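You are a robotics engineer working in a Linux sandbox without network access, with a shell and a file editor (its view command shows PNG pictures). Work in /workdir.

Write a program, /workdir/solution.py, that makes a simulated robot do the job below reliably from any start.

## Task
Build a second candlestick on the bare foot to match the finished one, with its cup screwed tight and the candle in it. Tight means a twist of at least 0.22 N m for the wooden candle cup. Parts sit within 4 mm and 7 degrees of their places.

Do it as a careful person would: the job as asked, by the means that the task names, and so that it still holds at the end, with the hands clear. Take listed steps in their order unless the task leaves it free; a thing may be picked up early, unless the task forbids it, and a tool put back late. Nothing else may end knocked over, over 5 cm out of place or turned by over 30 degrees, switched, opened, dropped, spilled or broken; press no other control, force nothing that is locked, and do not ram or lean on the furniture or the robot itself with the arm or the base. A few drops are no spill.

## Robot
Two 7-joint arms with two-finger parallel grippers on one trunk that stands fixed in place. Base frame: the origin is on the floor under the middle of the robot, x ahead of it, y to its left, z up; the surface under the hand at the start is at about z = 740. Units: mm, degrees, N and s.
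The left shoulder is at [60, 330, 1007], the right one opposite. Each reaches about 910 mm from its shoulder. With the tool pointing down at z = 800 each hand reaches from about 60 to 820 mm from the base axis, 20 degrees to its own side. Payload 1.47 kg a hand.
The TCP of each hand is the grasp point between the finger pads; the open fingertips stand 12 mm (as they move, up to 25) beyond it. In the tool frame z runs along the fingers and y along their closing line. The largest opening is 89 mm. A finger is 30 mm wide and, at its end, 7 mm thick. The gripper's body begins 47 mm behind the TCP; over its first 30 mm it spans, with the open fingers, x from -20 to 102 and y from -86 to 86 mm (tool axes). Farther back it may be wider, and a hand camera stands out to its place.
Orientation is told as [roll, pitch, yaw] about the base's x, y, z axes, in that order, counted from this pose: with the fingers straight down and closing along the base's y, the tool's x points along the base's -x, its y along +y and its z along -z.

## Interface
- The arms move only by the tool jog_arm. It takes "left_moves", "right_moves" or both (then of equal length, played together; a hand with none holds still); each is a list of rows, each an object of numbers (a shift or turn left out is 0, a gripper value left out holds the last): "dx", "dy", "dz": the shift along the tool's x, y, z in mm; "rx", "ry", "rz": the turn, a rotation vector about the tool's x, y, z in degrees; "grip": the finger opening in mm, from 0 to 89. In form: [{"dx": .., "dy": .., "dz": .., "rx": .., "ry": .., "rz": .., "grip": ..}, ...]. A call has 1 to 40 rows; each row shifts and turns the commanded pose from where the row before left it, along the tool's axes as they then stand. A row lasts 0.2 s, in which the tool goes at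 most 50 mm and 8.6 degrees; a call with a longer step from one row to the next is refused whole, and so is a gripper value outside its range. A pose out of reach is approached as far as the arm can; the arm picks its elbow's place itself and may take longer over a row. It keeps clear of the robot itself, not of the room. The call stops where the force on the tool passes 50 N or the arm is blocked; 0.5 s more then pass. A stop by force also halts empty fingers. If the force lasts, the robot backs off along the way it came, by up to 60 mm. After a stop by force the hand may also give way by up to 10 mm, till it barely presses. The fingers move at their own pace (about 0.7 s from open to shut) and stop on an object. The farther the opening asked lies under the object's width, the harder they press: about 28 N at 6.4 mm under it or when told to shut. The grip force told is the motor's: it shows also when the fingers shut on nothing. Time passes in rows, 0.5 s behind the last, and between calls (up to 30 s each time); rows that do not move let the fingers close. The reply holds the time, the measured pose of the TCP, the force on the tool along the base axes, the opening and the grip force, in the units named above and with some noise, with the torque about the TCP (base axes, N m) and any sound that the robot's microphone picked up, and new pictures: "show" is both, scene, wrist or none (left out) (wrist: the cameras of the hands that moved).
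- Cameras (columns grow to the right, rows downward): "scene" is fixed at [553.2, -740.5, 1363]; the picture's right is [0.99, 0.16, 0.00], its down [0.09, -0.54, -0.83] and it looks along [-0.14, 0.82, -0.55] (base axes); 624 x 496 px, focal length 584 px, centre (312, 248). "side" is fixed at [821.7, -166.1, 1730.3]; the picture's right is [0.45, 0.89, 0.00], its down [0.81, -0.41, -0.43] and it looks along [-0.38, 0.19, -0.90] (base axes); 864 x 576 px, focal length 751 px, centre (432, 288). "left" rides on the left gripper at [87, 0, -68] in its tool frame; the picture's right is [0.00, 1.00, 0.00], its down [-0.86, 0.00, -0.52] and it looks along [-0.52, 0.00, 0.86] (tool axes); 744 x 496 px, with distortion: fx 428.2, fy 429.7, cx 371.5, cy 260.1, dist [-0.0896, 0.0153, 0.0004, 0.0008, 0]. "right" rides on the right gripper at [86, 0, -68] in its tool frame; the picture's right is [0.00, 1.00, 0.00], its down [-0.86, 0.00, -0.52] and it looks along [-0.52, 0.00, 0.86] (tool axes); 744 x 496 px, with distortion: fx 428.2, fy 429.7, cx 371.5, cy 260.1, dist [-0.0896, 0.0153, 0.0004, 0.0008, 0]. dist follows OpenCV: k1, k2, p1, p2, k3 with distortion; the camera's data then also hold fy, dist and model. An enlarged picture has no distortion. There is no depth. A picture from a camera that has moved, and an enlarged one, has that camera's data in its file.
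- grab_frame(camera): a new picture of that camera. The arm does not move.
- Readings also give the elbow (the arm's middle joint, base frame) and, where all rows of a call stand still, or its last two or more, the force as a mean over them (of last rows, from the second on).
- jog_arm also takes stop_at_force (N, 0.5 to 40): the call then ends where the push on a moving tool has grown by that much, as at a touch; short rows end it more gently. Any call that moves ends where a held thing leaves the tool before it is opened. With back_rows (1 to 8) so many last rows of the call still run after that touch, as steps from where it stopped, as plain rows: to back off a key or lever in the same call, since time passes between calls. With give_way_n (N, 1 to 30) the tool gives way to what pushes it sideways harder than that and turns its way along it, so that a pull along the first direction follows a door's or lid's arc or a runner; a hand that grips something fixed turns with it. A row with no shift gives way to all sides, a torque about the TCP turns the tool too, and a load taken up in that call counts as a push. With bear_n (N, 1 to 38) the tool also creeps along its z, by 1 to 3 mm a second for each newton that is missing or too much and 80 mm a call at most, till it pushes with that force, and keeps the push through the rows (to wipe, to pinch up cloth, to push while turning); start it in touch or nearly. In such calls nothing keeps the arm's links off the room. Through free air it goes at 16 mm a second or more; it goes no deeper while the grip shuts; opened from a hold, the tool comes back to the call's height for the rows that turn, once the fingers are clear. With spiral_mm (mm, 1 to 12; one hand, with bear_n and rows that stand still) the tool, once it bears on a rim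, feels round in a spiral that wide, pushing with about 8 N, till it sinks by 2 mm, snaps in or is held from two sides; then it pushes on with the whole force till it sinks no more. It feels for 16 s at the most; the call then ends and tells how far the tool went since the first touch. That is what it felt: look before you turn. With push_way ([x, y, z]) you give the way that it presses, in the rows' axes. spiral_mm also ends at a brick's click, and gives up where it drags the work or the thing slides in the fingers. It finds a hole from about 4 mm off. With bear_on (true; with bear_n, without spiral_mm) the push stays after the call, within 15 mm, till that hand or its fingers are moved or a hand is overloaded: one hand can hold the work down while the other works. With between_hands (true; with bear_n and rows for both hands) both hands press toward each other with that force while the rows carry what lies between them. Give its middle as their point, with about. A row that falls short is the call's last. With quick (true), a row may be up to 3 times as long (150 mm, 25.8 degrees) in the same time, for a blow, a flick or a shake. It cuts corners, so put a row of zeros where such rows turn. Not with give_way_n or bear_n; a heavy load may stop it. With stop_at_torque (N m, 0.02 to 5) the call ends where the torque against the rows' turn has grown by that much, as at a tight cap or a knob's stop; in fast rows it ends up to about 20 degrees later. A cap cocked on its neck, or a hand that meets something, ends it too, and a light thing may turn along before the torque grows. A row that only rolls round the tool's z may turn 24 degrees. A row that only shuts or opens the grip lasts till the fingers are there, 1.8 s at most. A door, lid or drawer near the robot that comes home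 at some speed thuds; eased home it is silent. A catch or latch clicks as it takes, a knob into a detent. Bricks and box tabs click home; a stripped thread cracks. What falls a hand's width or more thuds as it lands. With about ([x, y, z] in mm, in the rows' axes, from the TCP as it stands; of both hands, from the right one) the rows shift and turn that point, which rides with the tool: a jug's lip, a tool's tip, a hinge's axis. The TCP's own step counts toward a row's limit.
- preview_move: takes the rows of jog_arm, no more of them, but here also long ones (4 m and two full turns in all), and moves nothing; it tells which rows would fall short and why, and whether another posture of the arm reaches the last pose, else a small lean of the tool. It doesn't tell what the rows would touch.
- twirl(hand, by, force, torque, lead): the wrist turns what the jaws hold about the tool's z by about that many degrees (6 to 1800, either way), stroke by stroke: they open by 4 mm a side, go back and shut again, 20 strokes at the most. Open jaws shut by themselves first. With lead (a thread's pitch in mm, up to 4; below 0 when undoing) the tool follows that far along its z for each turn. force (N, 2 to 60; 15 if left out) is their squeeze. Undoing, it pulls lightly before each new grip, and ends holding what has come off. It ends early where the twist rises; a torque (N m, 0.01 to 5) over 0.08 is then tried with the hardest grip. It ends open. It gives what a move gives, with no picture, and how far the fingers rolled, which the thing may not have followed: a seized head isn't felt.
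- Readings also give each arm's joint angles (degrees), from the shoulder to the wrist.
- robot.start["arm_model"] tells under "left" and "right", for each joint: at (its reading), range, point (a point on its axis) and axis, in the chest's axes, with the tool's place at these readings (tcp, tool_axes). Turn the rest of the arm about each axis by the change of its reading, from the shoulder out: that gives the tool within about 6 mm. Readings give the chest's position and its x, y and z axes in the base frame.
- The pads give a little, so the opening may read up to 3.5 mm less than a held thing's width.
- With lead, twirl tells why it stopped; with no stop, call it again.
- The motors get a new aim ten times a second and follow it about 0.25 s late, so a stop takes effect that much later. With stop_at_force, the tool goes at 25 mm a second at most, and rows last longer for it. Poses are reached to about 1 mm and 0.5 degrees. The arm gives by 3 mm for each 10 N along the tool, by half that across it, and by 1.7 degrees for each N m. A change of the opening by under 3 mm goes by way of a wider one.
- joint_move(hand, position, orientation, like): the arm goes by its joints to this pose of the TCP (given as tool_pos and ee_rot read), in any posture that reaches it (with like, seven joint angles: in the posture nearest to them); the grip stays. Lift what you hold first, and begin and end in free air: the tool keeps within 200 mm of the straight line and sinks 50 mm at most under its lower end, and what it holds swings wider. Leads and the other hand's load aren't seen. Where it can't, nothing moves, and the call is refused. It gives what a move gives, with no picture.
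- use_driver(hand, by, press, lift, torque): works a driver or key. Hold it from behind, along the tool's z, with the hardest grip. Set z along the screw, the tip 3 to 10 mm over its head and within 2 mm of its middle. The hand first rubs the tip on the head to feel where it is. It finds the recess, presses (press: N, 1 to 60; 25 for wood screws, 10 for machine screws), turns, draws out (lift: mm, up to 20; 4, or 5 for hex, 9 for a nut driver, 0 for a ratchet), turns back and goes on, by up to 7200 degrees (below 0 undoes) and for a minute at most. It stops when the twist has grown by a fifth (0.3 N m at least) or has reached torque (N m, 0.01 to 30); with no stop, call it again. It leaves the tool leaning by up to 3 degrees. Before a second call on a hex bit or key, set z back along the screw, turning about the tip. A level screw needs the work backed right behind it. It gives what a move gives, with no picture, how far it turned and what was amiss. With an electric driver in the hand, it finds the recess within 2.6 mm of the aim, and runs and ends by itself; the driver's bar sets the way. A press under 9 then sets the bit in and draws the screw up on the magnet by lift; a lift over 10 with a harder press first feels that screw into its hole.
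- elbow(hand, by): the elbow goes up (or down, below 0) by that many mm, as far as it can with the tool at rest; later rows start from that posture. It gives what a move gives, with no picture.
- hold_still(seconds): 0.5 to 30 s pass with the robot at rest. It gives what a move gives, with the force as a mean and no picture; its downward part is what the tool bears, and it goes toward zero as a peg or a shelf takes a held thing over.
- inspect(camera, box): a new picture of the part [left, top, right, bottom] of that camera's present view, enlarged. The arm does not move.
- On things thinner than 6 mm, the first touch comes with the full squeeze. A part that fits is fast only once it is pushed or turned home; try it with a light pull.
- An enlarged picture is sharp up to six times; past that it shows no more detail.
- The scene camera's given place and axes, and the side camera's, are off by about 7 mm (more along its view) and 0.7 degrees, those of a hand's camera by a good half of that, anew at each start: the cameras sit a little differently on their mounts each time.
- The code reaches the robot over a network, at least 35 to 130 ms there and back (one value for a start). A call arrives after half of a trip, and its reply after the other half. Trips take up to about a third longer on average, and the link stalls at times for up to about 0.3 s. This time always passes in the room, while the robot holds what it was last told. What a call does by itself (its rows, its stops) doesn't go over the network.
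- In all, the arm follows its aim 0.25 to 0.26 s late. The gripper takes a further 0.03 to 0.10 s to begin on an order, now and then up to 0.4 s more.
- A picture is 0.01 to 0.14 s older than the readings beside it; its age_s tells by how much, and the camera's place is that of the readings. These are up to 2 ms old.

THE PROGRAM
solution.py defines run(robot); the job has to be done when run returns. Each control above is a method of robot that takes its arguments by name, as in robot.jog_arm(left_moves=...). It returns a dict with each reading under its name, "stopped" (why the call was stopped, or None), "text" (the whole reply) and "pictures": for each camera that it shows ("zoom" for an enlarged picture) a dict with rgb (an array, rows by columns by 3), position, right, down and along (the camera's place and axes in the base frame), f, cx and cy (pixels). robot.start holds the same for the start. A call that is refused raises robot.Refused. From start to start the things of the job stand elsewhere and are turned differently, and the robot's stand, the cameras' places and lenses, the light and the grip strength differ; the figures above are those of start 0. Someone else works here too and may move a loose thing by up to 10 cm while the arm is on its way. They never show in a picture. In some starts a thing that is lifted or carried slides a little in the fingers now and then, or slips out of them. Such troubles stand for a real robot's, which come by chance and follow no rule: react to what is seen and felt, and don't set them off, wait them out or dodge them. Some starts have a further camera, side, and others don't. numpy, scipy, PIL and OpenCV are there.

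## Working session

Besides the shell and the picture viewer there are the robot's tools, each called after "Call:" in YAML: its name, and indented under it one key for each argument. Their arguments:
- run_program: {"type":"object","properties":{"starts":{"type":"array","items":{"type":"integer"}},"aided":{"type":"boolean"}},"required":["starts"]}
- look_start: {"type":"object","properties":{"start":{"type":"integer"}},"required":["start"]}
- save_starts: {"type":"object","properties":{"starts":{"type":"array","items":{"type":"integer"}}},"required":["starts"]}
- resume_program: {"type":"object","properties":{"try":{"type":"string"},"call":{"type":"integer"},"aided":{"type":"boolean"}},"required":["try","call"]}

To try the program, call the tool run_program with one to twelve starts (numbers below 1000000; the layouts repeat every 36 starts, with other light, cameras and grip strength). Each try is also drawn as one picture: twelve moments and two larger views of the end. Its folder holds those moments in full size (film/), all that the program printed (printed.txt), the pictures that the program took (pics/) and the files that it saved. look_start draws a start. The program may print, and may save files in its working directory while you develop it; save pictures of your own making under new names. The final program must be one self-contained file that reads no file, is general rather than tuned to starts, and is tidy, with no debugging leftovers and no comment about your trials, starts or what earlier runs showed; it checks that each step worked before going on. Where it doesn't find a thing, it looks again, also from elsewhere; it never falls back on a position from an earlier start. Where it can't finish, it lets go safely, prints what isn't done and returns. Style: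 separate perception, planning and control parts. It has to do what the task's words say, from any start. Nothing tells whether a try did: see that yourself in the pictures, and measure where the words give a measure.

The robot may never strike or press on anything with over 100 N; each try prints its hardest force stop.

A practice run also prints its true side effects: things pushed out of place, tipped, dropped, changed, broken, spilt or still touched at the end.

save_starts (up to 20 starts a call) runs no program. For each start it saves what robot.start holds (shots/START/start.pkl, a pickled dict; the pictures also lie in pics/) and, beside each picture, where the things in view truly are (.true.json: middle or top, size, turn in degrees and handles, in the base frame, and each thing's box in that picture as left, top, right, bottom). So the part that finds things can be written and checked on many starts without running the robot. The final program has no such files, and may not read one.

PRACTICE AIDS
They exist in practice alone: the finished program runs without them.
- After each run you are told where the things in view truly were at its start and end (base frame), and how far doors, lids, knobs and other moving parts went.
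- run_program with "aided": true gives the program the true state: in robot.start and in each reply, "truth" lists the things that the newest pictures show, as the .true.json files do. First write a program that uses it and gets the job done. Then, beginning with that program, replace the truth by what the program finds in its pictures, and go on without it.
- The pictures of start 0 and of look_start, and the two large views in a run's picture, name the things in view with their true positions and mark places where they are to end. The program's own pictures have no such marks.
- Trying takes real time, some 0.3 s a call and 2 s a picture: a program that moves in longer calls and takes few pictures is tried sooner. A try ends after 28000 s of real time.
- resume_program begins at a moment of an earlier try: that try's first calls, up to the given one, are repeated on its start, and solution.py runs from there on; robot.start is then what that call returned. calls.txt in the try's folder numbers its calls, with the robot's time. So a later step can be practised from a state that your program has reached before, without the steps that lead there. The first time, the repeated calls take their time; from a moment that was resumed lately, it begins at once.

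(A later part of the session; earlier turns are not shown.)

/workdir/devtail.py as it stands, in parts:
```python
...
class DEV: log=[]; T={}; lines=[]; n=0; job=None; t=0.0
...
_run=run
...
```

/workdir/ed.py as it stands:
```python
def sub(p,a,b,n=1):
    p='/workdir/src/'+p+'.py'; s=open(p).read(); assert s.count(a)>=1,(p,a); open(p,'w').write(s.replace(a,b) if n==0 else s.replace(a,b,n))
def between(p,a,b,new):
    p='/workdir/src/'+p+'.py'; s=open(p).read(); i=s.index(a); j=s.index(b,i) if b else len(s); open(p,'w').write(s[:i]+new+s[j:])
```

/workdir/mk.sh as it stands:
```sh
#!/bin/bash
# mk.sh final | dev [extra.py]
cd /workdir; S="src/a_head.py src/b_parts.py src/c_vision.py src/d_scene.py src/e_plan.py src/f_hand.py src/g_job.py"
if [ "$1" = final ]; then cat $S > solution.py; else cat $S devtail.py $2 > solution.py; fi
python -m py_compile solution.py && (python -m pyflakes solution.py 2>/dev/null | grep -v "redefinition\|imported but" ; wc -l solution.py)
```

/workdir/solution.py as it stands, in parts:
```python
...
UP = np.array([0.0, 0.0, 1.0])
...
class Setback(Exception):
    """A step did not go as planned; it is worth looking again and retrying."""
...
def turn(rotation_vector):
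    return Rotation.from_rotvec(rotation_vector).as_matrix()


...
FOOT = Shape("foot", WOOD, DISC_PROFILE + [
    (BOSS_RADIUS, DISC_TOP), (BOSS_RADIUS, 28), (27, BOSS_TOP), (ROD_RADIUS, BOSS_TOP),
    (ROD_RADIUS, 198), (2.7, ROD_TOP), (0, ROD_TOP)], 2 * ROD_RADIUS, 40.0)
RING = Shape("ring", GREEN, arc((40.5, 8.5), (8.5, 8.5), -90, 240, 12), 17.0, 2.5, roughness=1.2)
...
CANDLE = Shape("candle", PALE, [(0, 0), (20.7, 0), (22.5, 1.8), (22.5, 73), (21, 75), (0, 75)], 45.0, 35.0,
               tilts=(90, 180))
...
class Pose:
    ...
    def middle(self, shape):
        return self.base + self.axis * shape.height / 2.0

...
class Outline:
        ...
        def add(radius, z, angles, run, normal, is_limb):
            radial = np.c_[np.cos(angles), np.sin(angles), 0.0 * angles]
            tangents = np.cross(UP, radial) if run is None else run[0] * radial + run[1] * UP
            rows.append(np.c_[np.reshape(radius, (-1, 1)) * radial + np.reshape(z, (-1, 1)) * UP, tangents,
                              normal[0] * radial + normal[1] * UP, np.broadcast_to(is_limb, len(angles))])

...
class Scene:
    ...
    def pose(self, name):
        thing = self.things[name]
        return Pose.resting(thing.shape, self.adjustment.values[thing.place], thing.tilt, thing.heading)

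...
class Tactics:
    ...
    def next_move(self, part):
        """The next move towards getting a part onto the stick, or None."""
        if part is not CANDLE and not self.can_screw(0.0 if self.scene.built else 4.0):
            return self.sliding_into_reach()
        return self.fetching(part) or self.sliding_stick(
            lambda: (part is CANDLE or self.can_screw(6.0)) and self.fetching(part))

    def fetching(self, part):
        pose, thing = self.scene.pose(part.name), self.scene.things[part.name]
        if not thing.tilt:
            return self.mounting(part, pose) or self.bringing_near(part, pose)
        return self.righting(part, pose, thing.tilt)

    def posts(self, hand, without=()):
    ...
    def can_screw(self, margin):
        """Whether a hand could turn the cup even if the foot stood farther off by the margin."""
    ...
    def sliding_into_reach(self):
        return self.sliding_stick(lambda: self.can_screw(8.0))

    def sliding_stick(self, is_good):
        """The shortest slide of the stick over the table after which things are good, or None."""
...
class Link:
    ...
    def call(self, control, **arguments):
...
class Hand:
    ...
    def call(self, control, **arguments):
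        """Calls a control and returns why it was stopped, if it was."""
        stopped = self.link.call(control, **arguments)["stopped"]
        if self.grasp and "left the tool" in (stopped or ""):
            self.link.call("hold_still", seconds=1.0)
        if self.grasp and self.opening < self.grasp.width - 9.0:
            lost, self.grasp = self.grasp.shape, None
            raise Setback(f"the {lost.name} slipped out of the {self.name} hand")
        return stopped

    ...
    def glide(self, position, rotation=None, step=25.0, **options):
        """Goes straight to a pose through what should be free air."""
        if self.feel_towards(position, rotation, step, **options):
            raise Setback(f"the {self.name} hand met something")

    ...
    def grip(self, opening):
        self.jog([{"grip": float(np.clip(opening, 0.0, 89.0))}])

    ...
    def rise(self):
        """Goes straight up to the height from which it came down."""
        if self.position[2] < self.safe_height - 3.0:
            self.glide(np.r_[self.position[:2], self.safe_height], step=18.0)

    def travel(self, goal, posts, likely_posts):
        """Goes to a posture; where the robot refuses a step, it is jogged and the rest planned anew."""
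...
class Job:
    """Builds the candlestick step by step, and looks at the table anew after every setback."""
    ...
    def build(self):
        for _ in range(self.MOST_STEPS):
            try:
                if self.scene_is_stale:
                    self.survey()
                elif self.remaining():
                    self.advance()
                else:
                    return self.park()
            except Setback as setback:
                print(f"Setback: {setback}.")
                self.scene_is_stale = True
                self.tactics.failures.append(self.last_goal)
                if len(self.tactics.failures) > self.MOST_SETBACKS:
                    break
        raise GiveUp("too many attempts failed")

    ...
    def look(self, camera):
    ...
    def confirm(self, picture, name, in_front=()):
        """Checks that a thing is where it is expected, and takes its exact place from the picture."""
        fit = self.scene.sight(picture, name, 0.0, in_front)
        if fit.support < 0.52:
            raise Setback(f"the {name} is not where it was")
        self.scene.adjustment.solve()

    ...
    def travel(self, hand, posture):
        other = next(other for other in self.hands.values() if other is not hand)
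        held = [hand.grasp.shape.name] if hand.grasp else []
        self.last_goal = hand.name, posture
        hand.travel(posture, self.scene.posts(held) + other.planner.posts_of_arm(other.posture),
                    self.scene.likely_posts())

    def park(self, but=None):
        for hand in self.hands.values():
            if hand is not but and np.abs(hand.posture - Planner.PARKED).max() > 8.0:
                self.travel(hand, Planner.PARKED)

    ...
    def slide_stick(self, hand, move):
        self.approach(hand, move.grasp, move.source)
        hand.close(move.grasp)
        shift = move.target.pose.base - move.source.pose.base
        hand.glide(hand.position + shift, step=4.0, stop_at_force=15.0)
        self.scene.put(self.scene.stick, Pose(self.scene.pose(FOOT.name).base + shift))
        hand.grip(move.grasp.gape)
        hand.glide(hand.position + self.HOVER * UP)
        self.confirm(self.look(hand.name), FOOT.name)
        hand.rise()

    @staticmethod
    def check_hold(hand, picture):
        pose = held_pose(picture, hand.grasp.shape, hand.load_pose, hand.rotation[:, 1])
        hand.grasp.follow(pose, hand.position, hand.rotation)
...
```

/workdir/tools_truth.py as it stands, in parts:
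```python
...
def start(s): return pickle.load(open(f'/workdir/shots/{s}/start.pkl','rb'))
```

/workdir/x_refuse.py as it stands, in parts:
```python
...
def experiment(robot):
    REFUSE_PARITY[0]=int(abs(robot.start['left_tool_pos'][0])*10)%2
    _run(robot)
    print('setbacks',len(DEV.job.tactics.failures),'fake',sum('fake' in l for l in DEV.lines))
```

View /workdir/my/one.png

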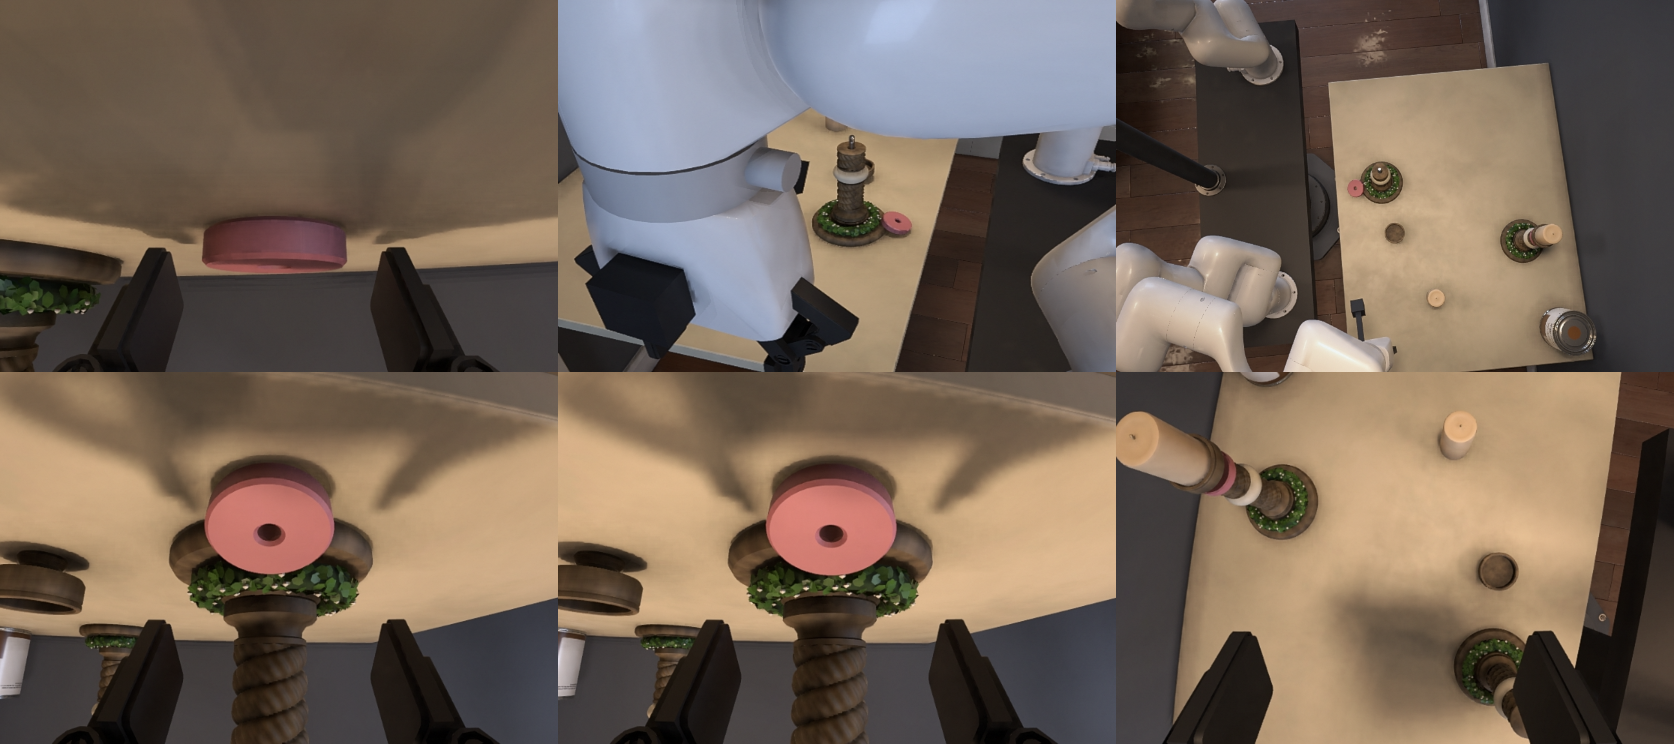

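```bash
cd /workdir && cp solution.py my/solution_031.py
cat > /tmp/e.py <<'E'
from ed import *
sub('e_plan','''            return self.sliding_into_reach()
        return self.fetching(part) or self.sliding_stick(
            lambda: (part is CANDLE or self.can_screw(6.0)) and self.fetching(part))
''','''            return self.sliding_into_reach()
        freeing = self.gap_to_foot(part) < -4.0 and self.sliding_stick(lambda: self.gap_to_foot(part) > 18.0)
        return freeing or self.fetching(part) or self.sliding_stick(
            lambda: (part is CANDLE or self.can_screw(6.0)) and self.fetching(part))

    def gap_to_foot(self, part):
        """Below zero where a dropped part leans on the foot; it lies down once that is slid away."""
        apart = self.scene.pose(part.name).middle(part) - self.scene.pose(FOOT.name).base
        return np.linalg.norm(apart[:2]) - FOOT.radius - part.radius
''')
sub('g_job','''        self.confirm(self.look(hand.name), FOOT.name)
        hand.rise()

    @staticmethod
    def check_hold''','''        self.confirm(self.look(hand.name), FOOT.name)
        self.scene_is_stale = self.last_held not in (None, *self.scene.built)
        hand.rise()

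    @staticmethod
    def check_hold''')
E
python /tmp/e.py
cat > x_high.py <<'E'

Job.MOST_SETBACKS=22
_mount=Job.mount; DROPPED=set(); RNG=[None]
def _dropping(job,hand,stance):
    part=hand.grasp.shape
    if part in DROPPED or RNG[0].random()<0.25: DROPPED.add(part); return _mount(job,hand,stance)
    DROPPED.add(part); job.park(but=hand); job.travel(hand,stance.top)
    away=-turn(math.radians(stance.heading+RNG[0].uniform(-50,50))*UP)[:,0]
    hand.glide(hand.position+away*(RNG[0].uniform(55,85)+25*(part is RING)))
    hand.grasp=None; hand.grip(hand.opening+6); hand.call('hold_still',seconds=3.0); PENDING.append(part)
    raise Setback('test drop of '+part.name)
Job.mount=_dropping; PENDING=[]
_sv=Job.survey
def _survey(job):
    try: _sv(job)
    finally:
        while PENDING:
            p=PENDING.pop(); t=DEV.T[p.name]; th=job.scene.things.get(p.name); f=np.array(DEV.T['foot']['centre'])
            print(f"  >{p.name}: r {np.linalg.norm((t['centre']-f)[:2]):.0f} z {t['centre'][2]-740:.0f} tilt {t['tilt']} seen {th and th.tilt}",end=' ')
Job.survey=_survey
import builtins
def print(*a,**k):
    s=' '.join(map(str,a))
    if 'test drop' in s or 'Traceback' in s or 'File "' in s: return
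    builtins.print(s.replace('Setback: ','!').replace(' is not where it was','?'),end=' ')
def experiment(robot):
    RNG[0]=np.random.default_rng(int(abs(robot.start['left_tool_pos'][0])*10)); _run(robot)
E
./mk.sh dev x_high.py
```

```text
1994 solution.py
```

Call:
run_program:
  starts: [52,56,59,62,63,64,66,72,75,77,78,82]
  aided: true

```text
start 52: the program ran to its end; ended at 601 s after 380 calls; force stops 0; side effects: none; picture: runs/032_start52/film.png
truly, at the start (base frame, mm): candlestick foot middle [377.0, -51.0, 840.0], turned 5.0 degrees; boxwood ring middle [552.0, -84.0, 748.0], turned 58.0 degrees; turned bell middle [564.0, -278.0, 750.0], turned -106.0 degrees; long twist middle [461.0, 129.0, 771.0], turned 119.0 degrees; wooden bead middle [377.0, 188.0, 753.0], turned -44.0 degrees; short twist middle [551.0, -206.0, 759.0], turned -5.0 degrees; wooden collar middle [737.0, -82.0, 746.0], turned -52.0 degrees; small pillar candle middle [491.0, -377.0, 777.0], turned 174.0 degrees; wooden candle cup middle [400.0, -197.0, 756.0], turned -44.0 degrees
truly, at the end (base frame, mm): candlestick foot middle [333.0, -123.0, 840.0], turned 6.0 degrees; boxwood ring middle [333.0, -122.0, 762.0], turned -161.0 degrees; turned bell middle [333.0, -123.0, 780.0], turned -76.0 degrees; long twist middle [368.0, -162.0, 802.0], turned 131.0 degrees; wooden bead middle [377.0, 188.0, 753.0], turned -44.0 degrees; short twist middle [551.0, -206.0, 759.0], turned -5.0 degrees; wooden collar middle [737.0, -82.0, 746.0], turned -52.0 degrees; small pillar candle middle [491.0, -377.0, 777.0], turned 174.0 degrees; wooden candle cup middle [400.0, -197.0, 756.0], turned -44.0 degrees
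  >ring: r 547 z 8 tilt 0 seen 0.0   >long twist: r 52 z 62 tilt 1 seen None Stopping: could not find the long twist. Not done: put the long twist on, put the bead on, put the short twist on, put the collar on, put the cup on, put the candle on, screw the cup tight. END t 601.4 calls 380 cpu 166 left ['put the long twist on', 'put the bead on', 'put the short twist on', 'put the collar on', 'put the cup on', 'put the candle on', 'screw the cup tight']

start 56: the program ran to its end; ended at 697 s after 450 calls; force stops 0; side effects: cs long on the floor; picture: runs/032_start56/film.png
truly, at the start (base frame, mm): candlestick foot middle [449.0, 46.0, 840.0], turned 75.0 degrees; boxwood ring middle [637.0, 366.0, 748.0], turned 121.0 degrees; turned bell middle [720.0, -195.0, 750.0], turned -76.0 degrees; long twist middle [721.0, 7.0, 771.0], turned 14.0 degrees; wooden bead middle [476.0, -203.0, 753.0], turned -82.0 degrees; short twist middle [639.0, -152.0, 759.0], turned -59.0 degrees; wooden collar middle [749.0, 160.0, 746.0], turned 105.0 degrees; small pillar candle middle [571.0, 110.0, 777.0], turned -55.0 degrees; wooden candle cup middle [610.0, -58.0, 756.0], turned -94.0 degrees
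truly, at the end (base frame, mm): candlestick foot middle [449.0, 46.0, 840.0], turned 75.0 degrees; boxwood ring middle [449.0, 45.0, 762.0], turned 30.0 degrees; turned bell middle [449.0, 46.0, 780.0], turned -46.0 degrees; long twist middle [183.0, 505.0, 19.0], turned 34.0 degrees; wooden bead middle [476.0, -203.0, 753.0], turned -82.0 degrees; short twist middle [639.0, -152.0, 759.0], turned -59.0 degrees; wooden collar middle [749.0, 160.0, 746.0], turned 105.0 degrees; small pillar candle middle [571.0, 110.0, 777.0], turned -55.0 degrees; wooden candle cup middle [610.0, -58.0, 756.0], turned -94.0 degrees
  >ring: r 148 z 8 tilt 0 seen 0.0 !the long twist?.   >long twist: r 531 z -721 tilt 90 seen None Stopping: could not find the long twist. Not done: put the long twist on, put the bead on, put the short twist on, put the collar on, put the cup on, put the candle on, screw the cup tight. END t 696.6 calls 450 cpu 164 left ['put the long twist on', 'put the bead on', 'put the short twist on', 'put the collar on', 'put the cup on', 'put the candle on', 'screw the cup tight']

start 59: the program ran to its end; ended at 570 s after 347 calls; force stops 0; side effects: none; picture: runs/032_start59/film.png
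truly, at the start (base frame, mm): candlestick foot middle [642.0, -82.0, 840.0], turned 32.0 degrees; boxwood ring middle [733.0, 176.0, 748.0], turned 7.0 degrees; turned bell middle [430.0, -46.0, 750.0], turned -106.0 degrees; long twist middle [431.0, 84.0, 771.0], turned 158.0 degrees; wooden bead middle [534.0, 50.0, 753.0], turned 115.0 degrees; short twist middle [608.0, -239.0, 759.0], turned 4.0 degrees; wooden collar middle [561.0, 155.0, 746.0], turned 158.0 degrees; small pillar candle middle [736.0, -219.0, 777.0], turned -25.0 degrees; wooden candle cup middle [535.0, -294.0, 756.0], turned -170.0 degrees
truly, at the end (base frame, mm): candlestick foot middle [642.0, -82.0, 840.0], turned 32.0 degrees; boxwood ring middle [641.0, -82.0, 762.0], turned -38.0 degrees; turned bell middle [651.0, -111.0, 789.0], turned -75.0 degrees; long twist middle [431.0, 84.0, 771.0], turned 158.0 degrees; wooden bead middle [534.0, 50.0, 753.0], turned 115.0 degrees; short twist middle [608.0, -239.0, 759.0], turned 4.0 degrees; wooden collar middle [561.0, 155.0, 746.0], turned 158.0 degrees; small pillar candle middle [736.0, -219.0, 777.0], turned -25.0 degrees; wooden candle cup middle [535.0, -294.0, 756.0], turned -170.0 degrees
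  >ring: r 209 z 8 tilt 0 seen 0.0   >bell: r 30 z 49 tilt 132 seen None Stopping: could not find the bell. Not done: put the bell on, put the long twist on, put the bead on, put the short twist on, put the collar on, put the cup on, put the candle on, screw the cup tight. END t 569.7 calls 347 cpu 211 left ['put the bell on', 'put the long twist on', 'put the bead on', 'put the short twist on', 'put the collar on', 'put the cup on', 'put the candle on', 'screw the cup tight']

start 62: the program ran to its end; ended at 2163 s after 1331 calls; force stops 0; side effects: none; picture: runs/032_start62/film.png
truly, at the start (base frame, mm): candlestick foot middle [646.0, 77.0, 840.0], turned -106.0 degrees; boxwood ring middle [769.0, 235.0, 748.0], turned 51.0 degrees; turned bell middle [578.0, -113.0, 750.0], turned -99.0 degrees; long twist middle [826.0, 111.0, 771.0], turned -123.0 degrees; wooden bead middle [443.0, 266.0, 753.0], turned 134.0 degrees; short twist middle [603.0, -187.0, 759.0], turned -50.0 degrees; wooden collar middle [515.0, -26.0, 746.0], turned 167.0 degrees; small pillar candle middle [755.0, -49.0, 777.0], turned 57.0 degrees; wooden candle cup middle [466.0, 148.0, 756.0], turned 98.0 degrees
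truly, at the end (base frame, mm): candlestick foot middle [651.0, 71.0, 840.0], turned -122.0 degrees; boxwood ring middle [651.0, 72.0, 762.0], turned -32.0 degrees; turned bell middle [652.0, 72.0, 780.0], turned 165.0 degrees; long twist middle [651.0, 72.0, 821.0], turned -162.0 degrees; wooden bead middle [651.0, 71.0, 865.0], turned 77.0 degrees; short twist middle [651.0, 71.0, 897.0], turned -27.0 degrees; wooden collar middle [651.0, 71.0, 922.0], turned 159.0 degrees; small pillar candle middle [651.0, 72.0, 984.0], turned 47.0 degrees; wooden candle cup middle [651.0, 71.0, 944.0], turned 56.0 degrees
  >ring: r 208 z 8 tilt 180 seen 0.0   >bell: r 149 z 10 tilt 0 seen 0.0 !the bell?. !the bell?. !the bell?. !the bell?. !the bell?.   >long twist: r 123 z 31 tilt 180 seen 0.0   >bead: r 186 z 13 tilt 180 seen 0.0   >cup: r 462 z 20 tilt 47 seen 47   >candle: r 138 z 23 tilt 90 seen 90 END t 2163.4 calls 1331 cpu 439 left []

start 63: the program ran to its end; ended at 2175 s after 1317 calls; force stops 0; side effects: cs short on the floor; picture: runs/032_start63/film.png
truly, at the start (base frame, mm): candlestick foot middle [614.0, -97.0, 840.0], turned 11.0 degrees; boxwood ring middle [574.0, 85.0, 748.0], turned 2.0 degrees; turned bell middle [420.0, -216.0, 750.0], turned 149.0 degrees; long twist middle [475.0, 294.0, 771.0], turned 168.0 degrees; wooden bead middle [414.0, 12.0, 753.0], turned 30.0 degrees; short twist middle [492.0, -5.0, 759.0], turned 100.0 degrees; wooden collar middle [453.0, -93.0, 746.0], turned 35.0 degrees; small pillar candle middle [426.0, -351.0, 777.0], turned -11.0 degrees; wooden candle cup middle [595.0, -228.0, 756.0], turned 83.0 degrees
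truly, at the end (base frame, mm): candlestick foot middle [596.0, -65.0, 840.0], turned 13.0 degrees; boxwood ring middle [597.0, -64.0, 762.0], turned 31.0 degrees; turned bell middle [596.0, -66.0, 780.0], turned -14.0 degrees; long twist middle [597.0, -65.0, 821.0], turned 1.0 degrees; wooden bead middle [595.0, -65.0, 865.0], turned 24.0 degrees; short twist middle [-111.0, 1541.0, 19.0], turned -40.0 degrees; wooden collar middle [453.0, -93.0, 746.0], turned 35.0 degrees; small pillar candle middle [426.0, -351.0, 777.0], turned -11.0 degrees; wooden candle cup middle [595.0, -228.0, 756.0], turned 83.0 degrees
!the ring?.   >ring: r 136 z 8 tilt 180 seen 0.0 !the ring slipped out of the left hand.   >bell: r 94 z 10 tilt 0 seen 0.0 !the bell?. !the bell?. !the bell?. !the bell slipped out of the left hand.   >long twist: r 93 z 19 tilt 90 seen 90   >short twist: r 1755 z -721 tilt 180 seen None Stopping: could not find the short twist. Not done: put the short twist on, put the collar on, put the cup on, put the candle on, screw the cup tight. END t 2175.0 calls 1317 cpu 502 left ['put the short twist on', 'put the collar on', 'put the cup on', 'put the candle on', 'screw the cup tight']

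start 64: the program ran to its end; ended at 1301 s after 859 calls; force stops 0; side effects: none; picture: runs/032_start64/film.png
truly, at the start (base frame, mm): candlestick foot middle [538.0, 109.0, 840.0], turned -41.0 degrees; boxwood ring middle [627.0, 294.0, 748.0], turned -14.0 degrees; turned bell middle [672.0, -30.0, 750.0], turned 138.0 degrees; long twist middle [692.0, 64.0, 771.0], turned 178.0 degrees; wooden bead middle [484.0, 246.0, 753.0], turned 166.0 degrees; short twist middle [623.0, -194.0, 759.0], turned -98.0 degrees; wooden collar middle [644.0, 416.0, 746.0], turned -90.0 degrees; small pillar candle middle [509.0, -163.0, 777.0], turned -165.0 degrees; wooden candle cup middle [743.0, -130.0, 756.0], turned -143.0 degrees
truly, at the end (base frame, mm): candlestick foot middle [547.0, 111.0, 840.0], turned -54.0 degrees; boxwood ring middle [548.0, 110.0, 762.0], turned -127.0 degrees; turned bell middle [547.0, 111.0, 780.0], turned 144.0 degrees; long twist middle [548.0, 111.0, 821.0], turned -175.0 degrees; wooden bead middle [547.0, 110.0, 865.0], turned 135.0 degrees; short twist middle [548.0, 110.0, 897.0], turned -36.0 degrees; wooden collar middle [548.0, 110.0, 922.0], turned -61.0 degrees; small pillar candle middle [547.0, 111.0, 984.0], turned -5.0 degrees; wooden candle cup middle [547.0, 111.0, 944.0], turned -109.0 degrees
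  >ring: r 156 z 8 tilt 0 seen 0.0   >short twist: r 357 z 19 tilt 90 seen 90   >collar: r 120 z 6 tilt 180 seen 0.0   >candle: r 141 z 23 tilt 90 seen 90 END t 1300.9 calls 859 cpu 179 left []

start 66: the program ran to its end; ended at 2135 s after 1292 calls; force stops 0; side effects: none; picture: runs/032_start66/film.png
truly, at the start (base frame, mm): candlestick foot middle [438.0, -97.0, 840.0], turned -142.0 degrees; boxwood ring middle [742.0, 138.0, 748.0], turned 92.0 degrees; turned bell middle [431.0, -231.0, 750.0], turned -81.0 degrees; long twist middle [401.0, 252.0, 771.0], turned -122.0 degrees; wooden bead middle [527.0, 121.0, 753.0], turned -118.0 degrees; short twist middle [712.0, -191.0, 759.0], turned -68.0 degrees; wooden collar middle [534.0, 225.0, 746.0], turned -23.0 degrees; small pillar candle middle [659.0, -261.0, 777.0], turned 164.0 degrees; wooden candle cup middle [457.0, -357.0, 756.0], turned -64.0 degrees
truly, at the end (base frame, mm): candlestick foot middle [438.0, -97.0, 840.0], turned -142.0 degrees; boxwood ring middle [438.0, -95.0, 762.0], turned 42.0 degrees; turned bell middle [385.0, -177.0, 750.0], turned -70.0 degrees; long twist middle [401.0, 252.0, 771.0], turned -122.0 degrees; wooden bead middle [527.0, 121.0, 753.0], turned -118.0 degrees; short twist middle [712.0, -191.0, 759.0], turned -68.0 degrees; wooden collar middle [534.0, 225.0, 746.0], turned -23.0 degrees; small pillar candle middle [659.0, -261.0, 777.0], turned 164.0 degrees; wooden candle cup middle [457.0, -357.0, 756.0], turned -64.0 degrees
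  >bell: r 96 z 10 tilt 180 seen 180 !no free route for the left arm. !no free route for the left arm. !no free route for the left arm. !no free route for the left arm. !no free route for the left arm. !no free route for the left arm. !no free route for the left arm. !no free route for the left arm. !no free route for the left arm. !no free route for the left arm. !no free route for the left arm. !no free route for the left arm. !no free route for the left arm. !no free route for the left arm. !no free route for the left arm. !no free route for the left arm. !no free route for the left arm. !no free route for the left arm. !no free route for the left arm. !no free route for the left arm. !no free route for the left arm. !no free route for the left arm. Stopping: too many attempts failed. Not done: put the bell on, put the long twist on, put the bead on, put the short twist on, put the collar on, put the cup on, put the candle on, screw the cup tight. END t 2134.6 calls 1292 cpu 723 left ['put the bell on', 'put the long twist on', 'put the bead on', 'put the short twist on', 'put the collar on', 'put the cup on', 'put the candle on', 'screw the cup tight']

start 72: the program ran to its end; ended at 1077 s after 684 calls; force stops 0; side effects: cs short on the floor; picture: runs/032_start72/film.png
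truly, at the start (base frame, mm): candlestick foot middle [596.0, 72.0, 840.0], turned 93.0 degrees; boxwood ring middle [798.0, 161.0, 748.0], turned -39.0 degrees; turned bell middle [426.0, -200.0, 750.0], turned -64.0 degrees; long twist middle [387.0, 185.0, 771.0], turned 81.0 degrees; wooden bead middle [508.0, 250.0, 753.0], turned -7.0 degrees; short twist middle [576.0, -104.0, 759.0], turned -95.0 degrees; wooden collar middle [470.0, 105.0, 746.0], turned 114.0 degrees; small pillar candle middle [728.0, -6.0, 777.0], turned 127.0 degrees; wooden candle cup middle [595.0, 188.0, 756.0], turned -14.0 degrees
truly, at the end (base frame, mm): candlestick foot middle [596.0, 71.0, 840.0], turned 93.0 degrees; boxwood ring middle [599.0, 73.0, 762.0], turned -76.0 degrees; turned bell middle [596.0, 71.0, 780.0], turned -68.0 degrees; long twist middle [597.0, 71.0, 821.0], turned -95.0 degrees; wooden bead middle [597.0, 71.0, 865.0], turned -29.0 degrees; wooden collar middle [374.0, 131.0, 746.0], turned 61.0 degrees; small pillar candle middle [728.0, -6.0, 777.0], turned 127.0 degrees; wooden candle cup middle [595.0, 188.0, 756.0], turned -14.0 degrees
  >bell: r 178 z 10 tilt 0 seen 0.0   >long twist: r 273 z 19 tilt 90 seen 90   >bead: r 83 z 13 tilt 1 seen 0.0   >short twist: r 178 z -721 tilt 90 seen None Stopping: could not find the short twist. Not done: put the short twist on, put the collar on, put the cup on, put the candle on, screw the cup tight. END t 1076.7 calls 684 cpu 221 left ['put the short twist on', 'put the collar on', 'put the cup on', 'put the candle on', 'screw the cup tight']

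start 75: the program ran to its end; ended at 392 s after 237 calls; force stops 0; side effects: cs garland on the floor; picture: runs/032_start75/film.png
truly, at the start (base frame, mm): candlestick foot middle [461.0, -101.0, 840.0], turned -122.0 degrees; boxwood ring middle [729.0, 123.0, 748.0], turned 119.0 degrees; turned bell middle [457.0, -253.0, 750.0], turned 37.0 degrees; long twist middle [685.0, 270.0, 771.0], turned -117.0 degrees; wooden bead middle [429.0, 317.0, 753.0], turned 113.0 degrees; short twist middle [738.0, -227.0, 759.0], turned 158.0 degrees; wooden collar middle [516.0, 79.0, 746.0], turned 63.0 degrees; small pillar candle middle [629.0, -71.0, 777.0], turned -179.0 degrees; wooden candle cup middle [625.0, -251.0, 756.0], turned 129.0 degrees
truly, at the end (base frame, mm): candlestick foot middle [461.0, -101.0, 840.0], turned -122.0 degrees; turned bell middle [457.0, -253.0, 750.0], turned 37.0 degrees; long twist middle [685.0, 270.0, 771.0], turned -117.0 degrees; wooden bead middle [429.0, 317.0, 753.0], turned 113.0 degrees; short twist middle [738.0, -227.0, 759.0], turned 158.0 degrees; wooden collar middle [516.0, 79.0, 746.0], turned 63.0 degrees; small pillar candle middle [629.0, -71.0, 777.0], turned -179.0 degrees; wooden candle cup middle [625.0, -251.0, 756.0], turned 129.0 degrees
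  >ring: r 184 z -732 tilt 0 seen None Stopping: could not find the ring. Not done: put the ring on, put the bell on, put the long twist on, put the bead on, put the short twist on, put the collar on, put the cup on, put the candle on, screw the cup tight. END t 391.8 calls 237 cpu 129 left ['put the ring on', 'put the bell on', 'put the long twist on', 'put the bead on', 'put the short twist on', 'put the collar on', 'put the cup on', 'put the candle on', 'screw the cup tight']

start 77: the program ran to its end; ended at 2763 s after 1604 calls; force stops 0; side effects: none; picture: runs/032_start77/film.png
truly, at the start (base frame, mm): candlestick foot middle [575.0, 144.0, 840.0], turned 7.0 degrees; boxwood ring middle [650.0, 302.0, 748.0], turned -67.0 degrees; turned bell middle [635.0, -268.0, 750.0], turned 112.0 degrees; long twist middle [542.0, 272.0, 771.0], turned -23.0 degrees; wooden bead middle [720.0, -10.0, 753.0], turned 7.0 degrees; short twist middle [460.0, -102.0, 759.0], turned 69.0 degrees; wooden collar middle [545.0, -82.0, 746.0], turned 130.0 degrees; small pillar candle middle [407.0, -214.0, 777.0], turned 67.0 degrees; wooden candle cup middle [569.0, 17.0, 756.0], turned -177.0 degrees
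truly, at the end (base frame, mm): candlestick foot middle [713.0, 78.0, 840.0], turned 9.0 degrees; boxwood ring middle [622.0, 121.0, 755.0], turned -45.0 degrees; turned bell middle [635.0, -268.0, 750.0], turned 112.0 degrees; long twist middle [542.0, 272.0, 771.0], turned -23.0 degrees; wooden bead middle [729.0, -12.0, 753.0], turned -3.0 degrees; short twist middle [460.0, -102.0, 759.0], turned 69.0 degrees; wooden collar middle [545.0, -82.0, 746.0], turned 130.0 degrees; small pillar candle middle [407.0, -214.0, 777.0], turned 67.0 degrees; wooden candle cup middle [569.0, 17.0, 756.0], turned -177.0 degrees
  >ring: r 89 z 16 tilt 10 seen 0.0 !found no way to bring the ring to the foot. !found no way to bring the ring to the foot. !found no way to bring the ring to the foot. !found no way to bring the ring to the foot. !found no way to bring the ring to the foot. !found no way to bring the ring to the foot. !found no way to bring the ring to the foot. !found no way to bring the ring to the foot. !found no way to bring the ring to the foot. !found no way to bring the ring to the foot. !found no way to bring the ring to the foot. !found no way to bring the ring to the foot. !found no way to bring the ring to the foot. !found no way to bring the ring to the foot. !found no way to bring the ring to the foot. !found no way to bring the ring to the foot. !found no way to bring the ring to the foot. !found no way to bring the ring to the foot. !found no way to bring the ring to the foot. !found no way to bring the ring to the foot. !found no way to bring the ring to the foot. !found no way to bring the ring to the foot. Stopping: too many attempts failed. Not done: put the ring on, put the bell on, put the long twist on, put the bead on, put the short twist on, put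 the collar on, put the cup on, put the candle on, screw the cup tight. END t 2763.0 calls 1604 cpu 836 left ['put the ring on', 'put the bell on', 'put the long twist on', 'put the bead on', 'put the short twist on', 'put the collar on', 'put the cup on', 'put the candle on', 'screw the cup tight']

start 78: the program ran to its end; ended at 1430 s after 882 calls; force stops 0; side effects: cs bead on the floor; picture: runs/032_start78/film.png
truly, at the start (base frame, mm): candlestick foot middle [547.0, -3.0, 840.0], turned 174.0 degrees; boxwood ring middle [539.0, 218.0, 748.0], turned 58.0 degrees; turned bell middle [430.0, 14.0, 750.0], turned -121.0 degrees; long twist middle [690.0, 47.0, 771.0], turned 173.0 degrees; wooden bead middle [731.0, 341.0, 753.0], turned -24.0 degrees; short twist middle [644.0, -138.0, 759.0], turned -69.0 degrees; wooden collar middle [808.0, 76.0, 746.0], turned 165.0 degrees; small pillar candle middle [528.0, -236.0, 777.0], turned 164.0 degrees; wooden candle cup middle [467.0, -149.0, 756.0], turned 1.0 degrees
truly, at the end (base frame, mm): candlestick foot middle [535.0, -24.0, 840.0], turned 174.0 degrees; boxwood ring middle [534.0, -21.0, 762.0], turned -1.0 degrees; turned bell middle [535.0, -24.0, 780.0], turned -88.0 degrees; long twist middle [535.0, -24.0, 821.0], turned 157.0 degrees; wooden bead middle [187.0, -311.0, 13.0], turned 135.0 degrees; short twist middle [644.0, -138.0, 759.0], turned -69.0 degrees; wooden collar middle [808.0, 76.0, 746.0], turned 165.0 degrees; small pillar candle middle [528.0, -236.0, 777.0], turned 164.0 degrees; wooden candle cup middle [467.0, -149.0, 756.0], turned 1.0 degrees
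  >ring: r 164 z 8 tilt 0 seen 0.0   >bell: r 80 z 12 tilt 174 seen 180   >long twist: r 87 z 19 tilt 90 seen 90   >bead: r 451 z -727 tilt 180 seen None Stopping: could not find the bead. Not done: put the bead on, put the short twist on, put the collar on, put the cup on, put the candle on, screw the cup tight. END t 1429.6 calls 880 cpu 337 left ['put the bead on', 'put the short twist on', 'put the collar on', 'put the cup on', 'put the candle on', 'screw the cup tight']

start 82: the program ran to its end; ended at 1890 s after 1240 calls; force stops 0; side effects: none; picture: runs/032_start82/film.png
truly, at the start (base frame, mm): candlestick foot middle [494.0, 98.0, 840.0], turned 91.0 degrees; boxwood ring middle [510.0, -46.0, 748.0], turned 8.0 degrees; turned bell middle [683.0, -5.0, 750.0], turned 140.0 degrees; long twist middle [401.0, 265.0, 771.0], turned 119.0 degrees; wooden bead middle [561.0, 263.0, 753.0], turned -106.0 degrees; short twist middle [622.0, 117.0, 759.0], turned 167.0 degrees; wooden collar middle [592.0, 347.0, 746.0], turned -66.0 degrees; small pillar candle middle [675.0, -219.0, 777.0], turned 42.0 degrees; wooden candle cup middle [644.0, -103.0, 756.0], turned -7.0 degrees
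truly, at the end (base frame, mm): candlestick foot middle [495.0, 101.0, 840.0], turned 82.0 degrees; boxwood ring middle [495.0, 98.0, 762.0], turned 13.0 degrees; turned bell middle [495.0, 100.0, 780.0], turned -107.0 degrees; long twist middle [495.0, 101.0, 821.0], turned 33.0 degrees; wooden bead middle [495.0, 100.0, 865.0], turned 97.0 degrees; short twist middle [495.0, 100.0, 897.0], turned 112.0 degrees; wooden collar middle [495.0, 100.0, 922.0], turned -92.0 degrees; small pillar candle middle [495.0, 100.0, 984.0], turned -70.0 degrees; wooden candle cup middle [495.0, 101.0, 944.0], turned -40.0 degrees
  >bell: r 100 z 10 tilt 180 seen 180   >long twist: r 227 z 19 tilt 90 seen 90   >bead: r 119 z 13 tilt 0 seen 0.0   >short twist: r 339 z 19 tilt 90 seen 90   >collar: r 125 z 6 tilt 0 seen 0.0   >candle: r 133 z 23 tilt 90 seen 90 END t 1890.2 calls 1240 cpu 341 left []
```

```bash
cd /workdir
echo "--62"; awk '/test drop of bell/{f=1} f{print} /test drop of long/{exit}' runs/032_start62/trace.txt | grep "APPROACH\|FIT\|SETBACK\|SET DOWN\|MOUNT" | cut -c1-200 | head -24
echo "--63"; awk '/test drop of bell/{f=1} f{print} /test drop of long/{exit}' runs/032_start63/trace.txt | grep "APPROACH\|FIT\|SETBACK\|SET DOWN\|MOUNT" | cut -c1-200 | head -16
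echo "--66"; awk '/test drop of bell/{f=1} f{print}' runs/032_start66/trace.txt | grep "APPROACH\|SETBACK" | cut -c1-200 | head -12
echo "--77"; awk '/test drop of ring/{f=1} f{print}' runs/032_start77/trace.txt | grep "APPROACH\|SETBACK\|SURVEYED" | cut -c1-170 | head -14
```

```text
--62
 189  315.9 SETBACK test drop of bell
 244  380.7 APPROACH bell right lean 40 heading 0.0 [513.9 147.  740. ] [ 25.6  35.5  35.   99.7 -76.3  50.9 -75.8]
 251  420.9   FIT bell sup 0.78 vis 1.00 shift [-1.8 -0.1  0.9] swing 0.0 seen [512.1 146.9 750.9] true [514.0, 147.0, 750.0] tilt 0 yaw 125.0
 254  424.9   FIT bell sup 0.00 vis 0.00 shift [0. 0. 0.] swing 0.0 seen [513.8 146.9 750. ] true [514.0, 147.0, 750.0] tilt 0 yaw 125.0
 254  424.9 SETBACK the bell is not where it was
 310  490.8 APPROACH bell right lean 40 heading 350.0 [514. 147. 740.] [ 55.7  33.4   0.   95.5 -53.7  46.6 -77.4]
 318  528.2   FIT bell sup 0.73 vis 1.00 shift [-2.4 -0.   1.1] swing 0.0 seen [511.5 147.  751.1] true [514.0, 147.0, 750.0] tilt 0 yaw 125.0
 321  532.1   FIT bell sup 0.00 vis 0.00 shift [0. 0. 0.] swing 0.0 seen [513.8 146.7 750. ] true [514.0, 147.0, 750.0] tilt 0 yaw 125.0
 321  532.1 SETBACK the bell is not where it was
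 378  601.3 APPROACH bell left lean 40 heading 10.0 [513.9 147.  740. ] [ 24.6   1.7   0.  140.8 -82.8  21.6 -69.9]
 385  641.5   FIT bell sup 0.70 vis 1.00 shift [-1.9 -0.5  0.7] swing 0.0 seen [512.  146.5 750.7] true [514.0, 147.0, 750.0] tilt 0 yaw 125.0
 388  645.5   FIT bell sup 0.00 vis 0.00 shift [0. 0. 0.] swing 0.0 seen [513.5 146.7 750. ] true [514.0, 147.0, 750.0] tilt 0 yaw 125.0
 388  645.5 SETBACK the bell is not where it was
 444  714.7 APPROACH bell right lean 40 heading 0.0 [513.9 146.9 740. ] [ 61.5  59.9   0.   50.1 137.4 -56.6  81.5]
 452  756.8   FIT bell sup 0.78 vis 1.00 shift [-1.8  0.1  0.9] swing 0.0 seen [512.1 147.  750.9] true [514.0, 147.0, 750.0] tilt 0 yaw 125.0
 455  760.9   FIT bell sup 0.00 vis 0.00 shift [0. 0. 0.] swing 0.0 seen [513.9 146.9 750. ] true [514.0, 147.0, 750.0] tilt 0 yaw 125.0
 455  760.9 SETBACK the bell is not where it was
 512  833.6 APPROACH bell right lean 40 heading 0.0 [513.8 147.  740. ] [ 25.6  35.5  35.   99.7 -76.3  50.9 -75.8]
 519  875.2   FIT bell sup 0.83 vis 1.00 shift [-1.9 -0.1  0.9] swing 0.0 seen [511.9 146.8 750.9] true [514.0, 147.0, 750.0] tilt 0 yaw 125.0
 522  879.2   FIT bell sup 0.00 vis 0.00 shift [0. 0. 0.] swing 0.0 seen [513.8 146.8 750. ] true [514.0, 147.0, 750.0] tilt 0 yaw 125.0
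 522  879.2 SETBACK the bell is not where it was
 578  948.3 APPROACH bell left lean 40 heading 190.0 [513.9 147.1 740. ] [13.8 41.4  0.  76.2 15.3 99.6 21.3]
 585  989.1   FIT bell sup 0.62 vis 1.00 shift [1.7 0.3 0.7] swing 0.0 seen [515.7 147.4 750.7] true [514.0, 147.0, 750.0] tilt 0 yaw 125.0
 588  993.3   FIT bell sup 0.95 vis 1.00 shift [-0.7 -0.2 -0.1] swing 0.0 seen [513.6 146.9 749.9] true [514.0, 147.0, 750.0] tilt 0 yaw 125.0
--63
 326  532.9 SETBACK test drop of bell
 380  598.1 APPROACH bell right lean 40 heading 310.0 [535.7 -43.5 740. ] [ 45.4  26.    0.  104.6 -45.9  63.  -58. ]
 388  634.8   FIT bell sup 0.72 vis 1.00 shift [-1.   1.   0.8] swing 0.0 seen [534.8 -42.5 750.8] true [536.0, -44.0, 750.0] tilt 0 yaw 38.0
 391  638.9   FIT bell sup 0.00 vis 0.00 shift [0. 0. 0.] swing 0.0 seen [535.7 -43.5 750. ] true [536.0, -44.0, 750.0] tilt 0 yaw 38.0
 391  638.9 SETBACK the bell is not where it was
 448  709.1 APPROACH bell right lean 40 heading 310.0 [535.7 -43.5 740. ] [ 16.5  30.8  35.  103.1 -60.3  73.8 -50.9]
 455  748.2   FIT bell sup 0.63 vis 1.00 shift [-0.9  1.4  0.9] swing 0.0 seen [534.7 -42.1 750.9] true [536.0, -44.0, 750.0] tilt 0 yaw 38.0
 458  752.2   FIT bell sup 0.00 vis 0.00 shift [0. 0. 0.] swing 0.0 seen [535.8 -43.3 750. ] true [536.0, -44.0, 750.0] tilt 0 yaw 38.0
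 458  752.2 SETBACK the bell is not where it was
 514  819.0 APPROACH bell right lean 40 heading 310.0 [535.7 -43.4 740. ] [ 75.2  30.2 -35.  106.3 -28.8  54.7 -68.1]
 523  857.2   FIT bell sup 0.68 vis 1.00 shift [-0.7  1.1  0.6] swing 0.0 seen [535.  -42.3 750.6] true [536.0, -44.0, 750.0] tilt 0 yaw 38.0
 526  861.4   FIT bell sup 0.00 vis 0.00 shift [0. 0. 0.] swing 0.0 seen [535.7 -43.1 750. ] true [536.0, -44.0, 750.0] tilt 0 yaw 38.0
 526  861.4 SETBACK the bell is not where it was
 584  932.4 APPROACH bell left lean 40 heading 300.0 [535.7 -43.5 740. ] [ 70.9  22.8 -35.  119.2  87.4  23.9  84.2]
 592  973.5   FIT bell sup 0.71 vis 1.00 shift [-0.2  1.6  1.3] swing 0.0 seen [535.5 -41.9 751.3] true [536.0, -44.0, 750.0] tilt 0 yaw 38.0
 595  977.5   FIT bell sup 0.81 vis 1.00 shift [-1.   0.5  0.7] swing 0.0 seen [535.4 -43.1 750.7] true [536.0, -44.0, 750.0] tilt 0 yaw 38.0
--66
 119  187.6 SETBACK test drop of bell
 174  252.3 APPROACH bell left lean 65 heading 200.0 [ 385.1 -176.1  760. ] [ 54.2  47.3  35.   90.2 -83.9  96.2 136.2]
 175  283.3 SETBACK no free route for the left arm
 227  344.1 APPROACH bell left lean 65 heading 200.0 [ 385.1 -176.3  760. ] [ 54.2  47.3  35.   90.2 -83.9  96.2 136.1]
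 228  368.0 SETBACK no free route for the left arm
 280  428.9 APPROACH bell left lean 65 heading 200.0 [ 385.1 -176.3  760. ] [ 54.2  47.3  35.   90.2 -83.9  96.2 136.1]
 281  458.3 SETBACK no free route for the left arm
 333  519.7 APPROACH bell left lean 65 heading 200.0 [ 385.  -176.4  760. ] [ 54.2  47.3  35.   90.1 -83.9  96.2 136.1]
 334  544.7 SETBACK no free route for the left arm
 386  605.4 APPROACH bell left lean 65 heading 200.0 [ 385.1 -176.3  760. ] [ 54.2  47.3  35.   90.2 -83.9  96.2 136.2]
 387  636.4 SETBACK no free route for the left arm
 439  698.0 APPROACH bell left lean 65 heading 200.0 [ 385.  -176.3  760. ] [ 54.2  47.3  35.   90.2 -83.9  96.2 136.2]
--77
  83  136.2 SETBACK test drop of ring
 138  205.5 SURVEYED [] foot[-0.1 -0.1] finish[0.2 0.2] tin[ 918.  -289.8] ring[-0.6  0.1] cup[-0.5 -0. ] short [-0.4  0.4] collar[-0.2 -0.4] long t[-0.3 -0.3] bell[-0.  
 138  205.5 APPROACH foot right lean 40 heading 100.0 [574.9 143.9 740. ] [32.1 33.2  0.  74.5 42.2 62.4 95.1]
 213  339.0 SURVEYED [] foot[-0.  -0.4] finish[0.2 0.2] tin[ 918.  -289.8] ring[-0.3 -0.4] short [-0.4  0.4] long t[-0.2 -0.4] cup[-0.4 -0.1] collar[-0.2 -0.5] bell[0.  0
 213  339.0 APPROACH foot right lean 40 heading 340.0 [581.  100.6 740. ] [ 50.8  29.    0.   80.5 -43.   62.9 -91.4]
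 285  462.8 SURVEYED [] foot[0.1 0. ] finish[0.2 0.2] tin[0.  0.2] ring[ 0.8 -0.5] short [-0.5  0.4] collar[-0.3 -0.5] long t[-0.1 -0.4] cup[-0.5 -0.2] bell[-0.1  0.3] be
 285  462.8 APPROACH foot right lean 40 heading 90.0 [622.1  83.  740. ] [26.4 30.7  0.  78.8 42.6 58.3 97.2]
 360  592.0 SURVEYED [] foot[-0.6 -0.5] finish[0.2 0.1] tin[0.  0.2] ring[ 0.4 -0.8] short [-0.4  0.3] collar[-0.3 -0.5] long t[-0.2 -0.2] cup[-0.6 -0.2] bell[-0.1  0.2] 
 360  592.0 APPROACH foot right lean 40 heading 90.0 [639.4  59.5 740. ] [23.6 32.1  0.  76.3 42.4 60.9 95.7]
 435  722.5 SURVEYED [] foot[-0.1 -0.5] finish[0.2 0.1] tin[0.  0.2] ring[ 0.4 -0.5] short [-0.4  0.4] collar[-0.2 -0.6] long t[-0.1 -0.5] cup[-0.6 -0.2] bell[-0.1  0.3] 
 435  722.5 APPROACH foot left lean 40 heading 30.0 [654.9  37.5 740. ] [ 36.9  24.5   0.   87.5 -43.8  58.6 -92.5]
 508  853.4 SURVEYED [] foot[-0.8  0.2] finish[0.2 0.1] tin[0.  0.2] ring[ 0.8 -0.6] cup[-0.5 -0.2] short [-0.4  0.4] long t[-0.1 -0.5] collar[-0.3 -0.5] bell[-0.1  0.3] 
 508  853.4 SETBACK found no way to bring the ring to the foot
 560  938.2 SURVEYED [] foot[-0.8  0.2] finish[0.2 0.1] tin[0.  0.2] ring[ 0.8 -0.4] cup[-0.5 -0.2] short [-0.4  0.4] collar[-0.2 -0.5] long t[-0.1 -0.3] bell[-0.1  0.3] 
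```

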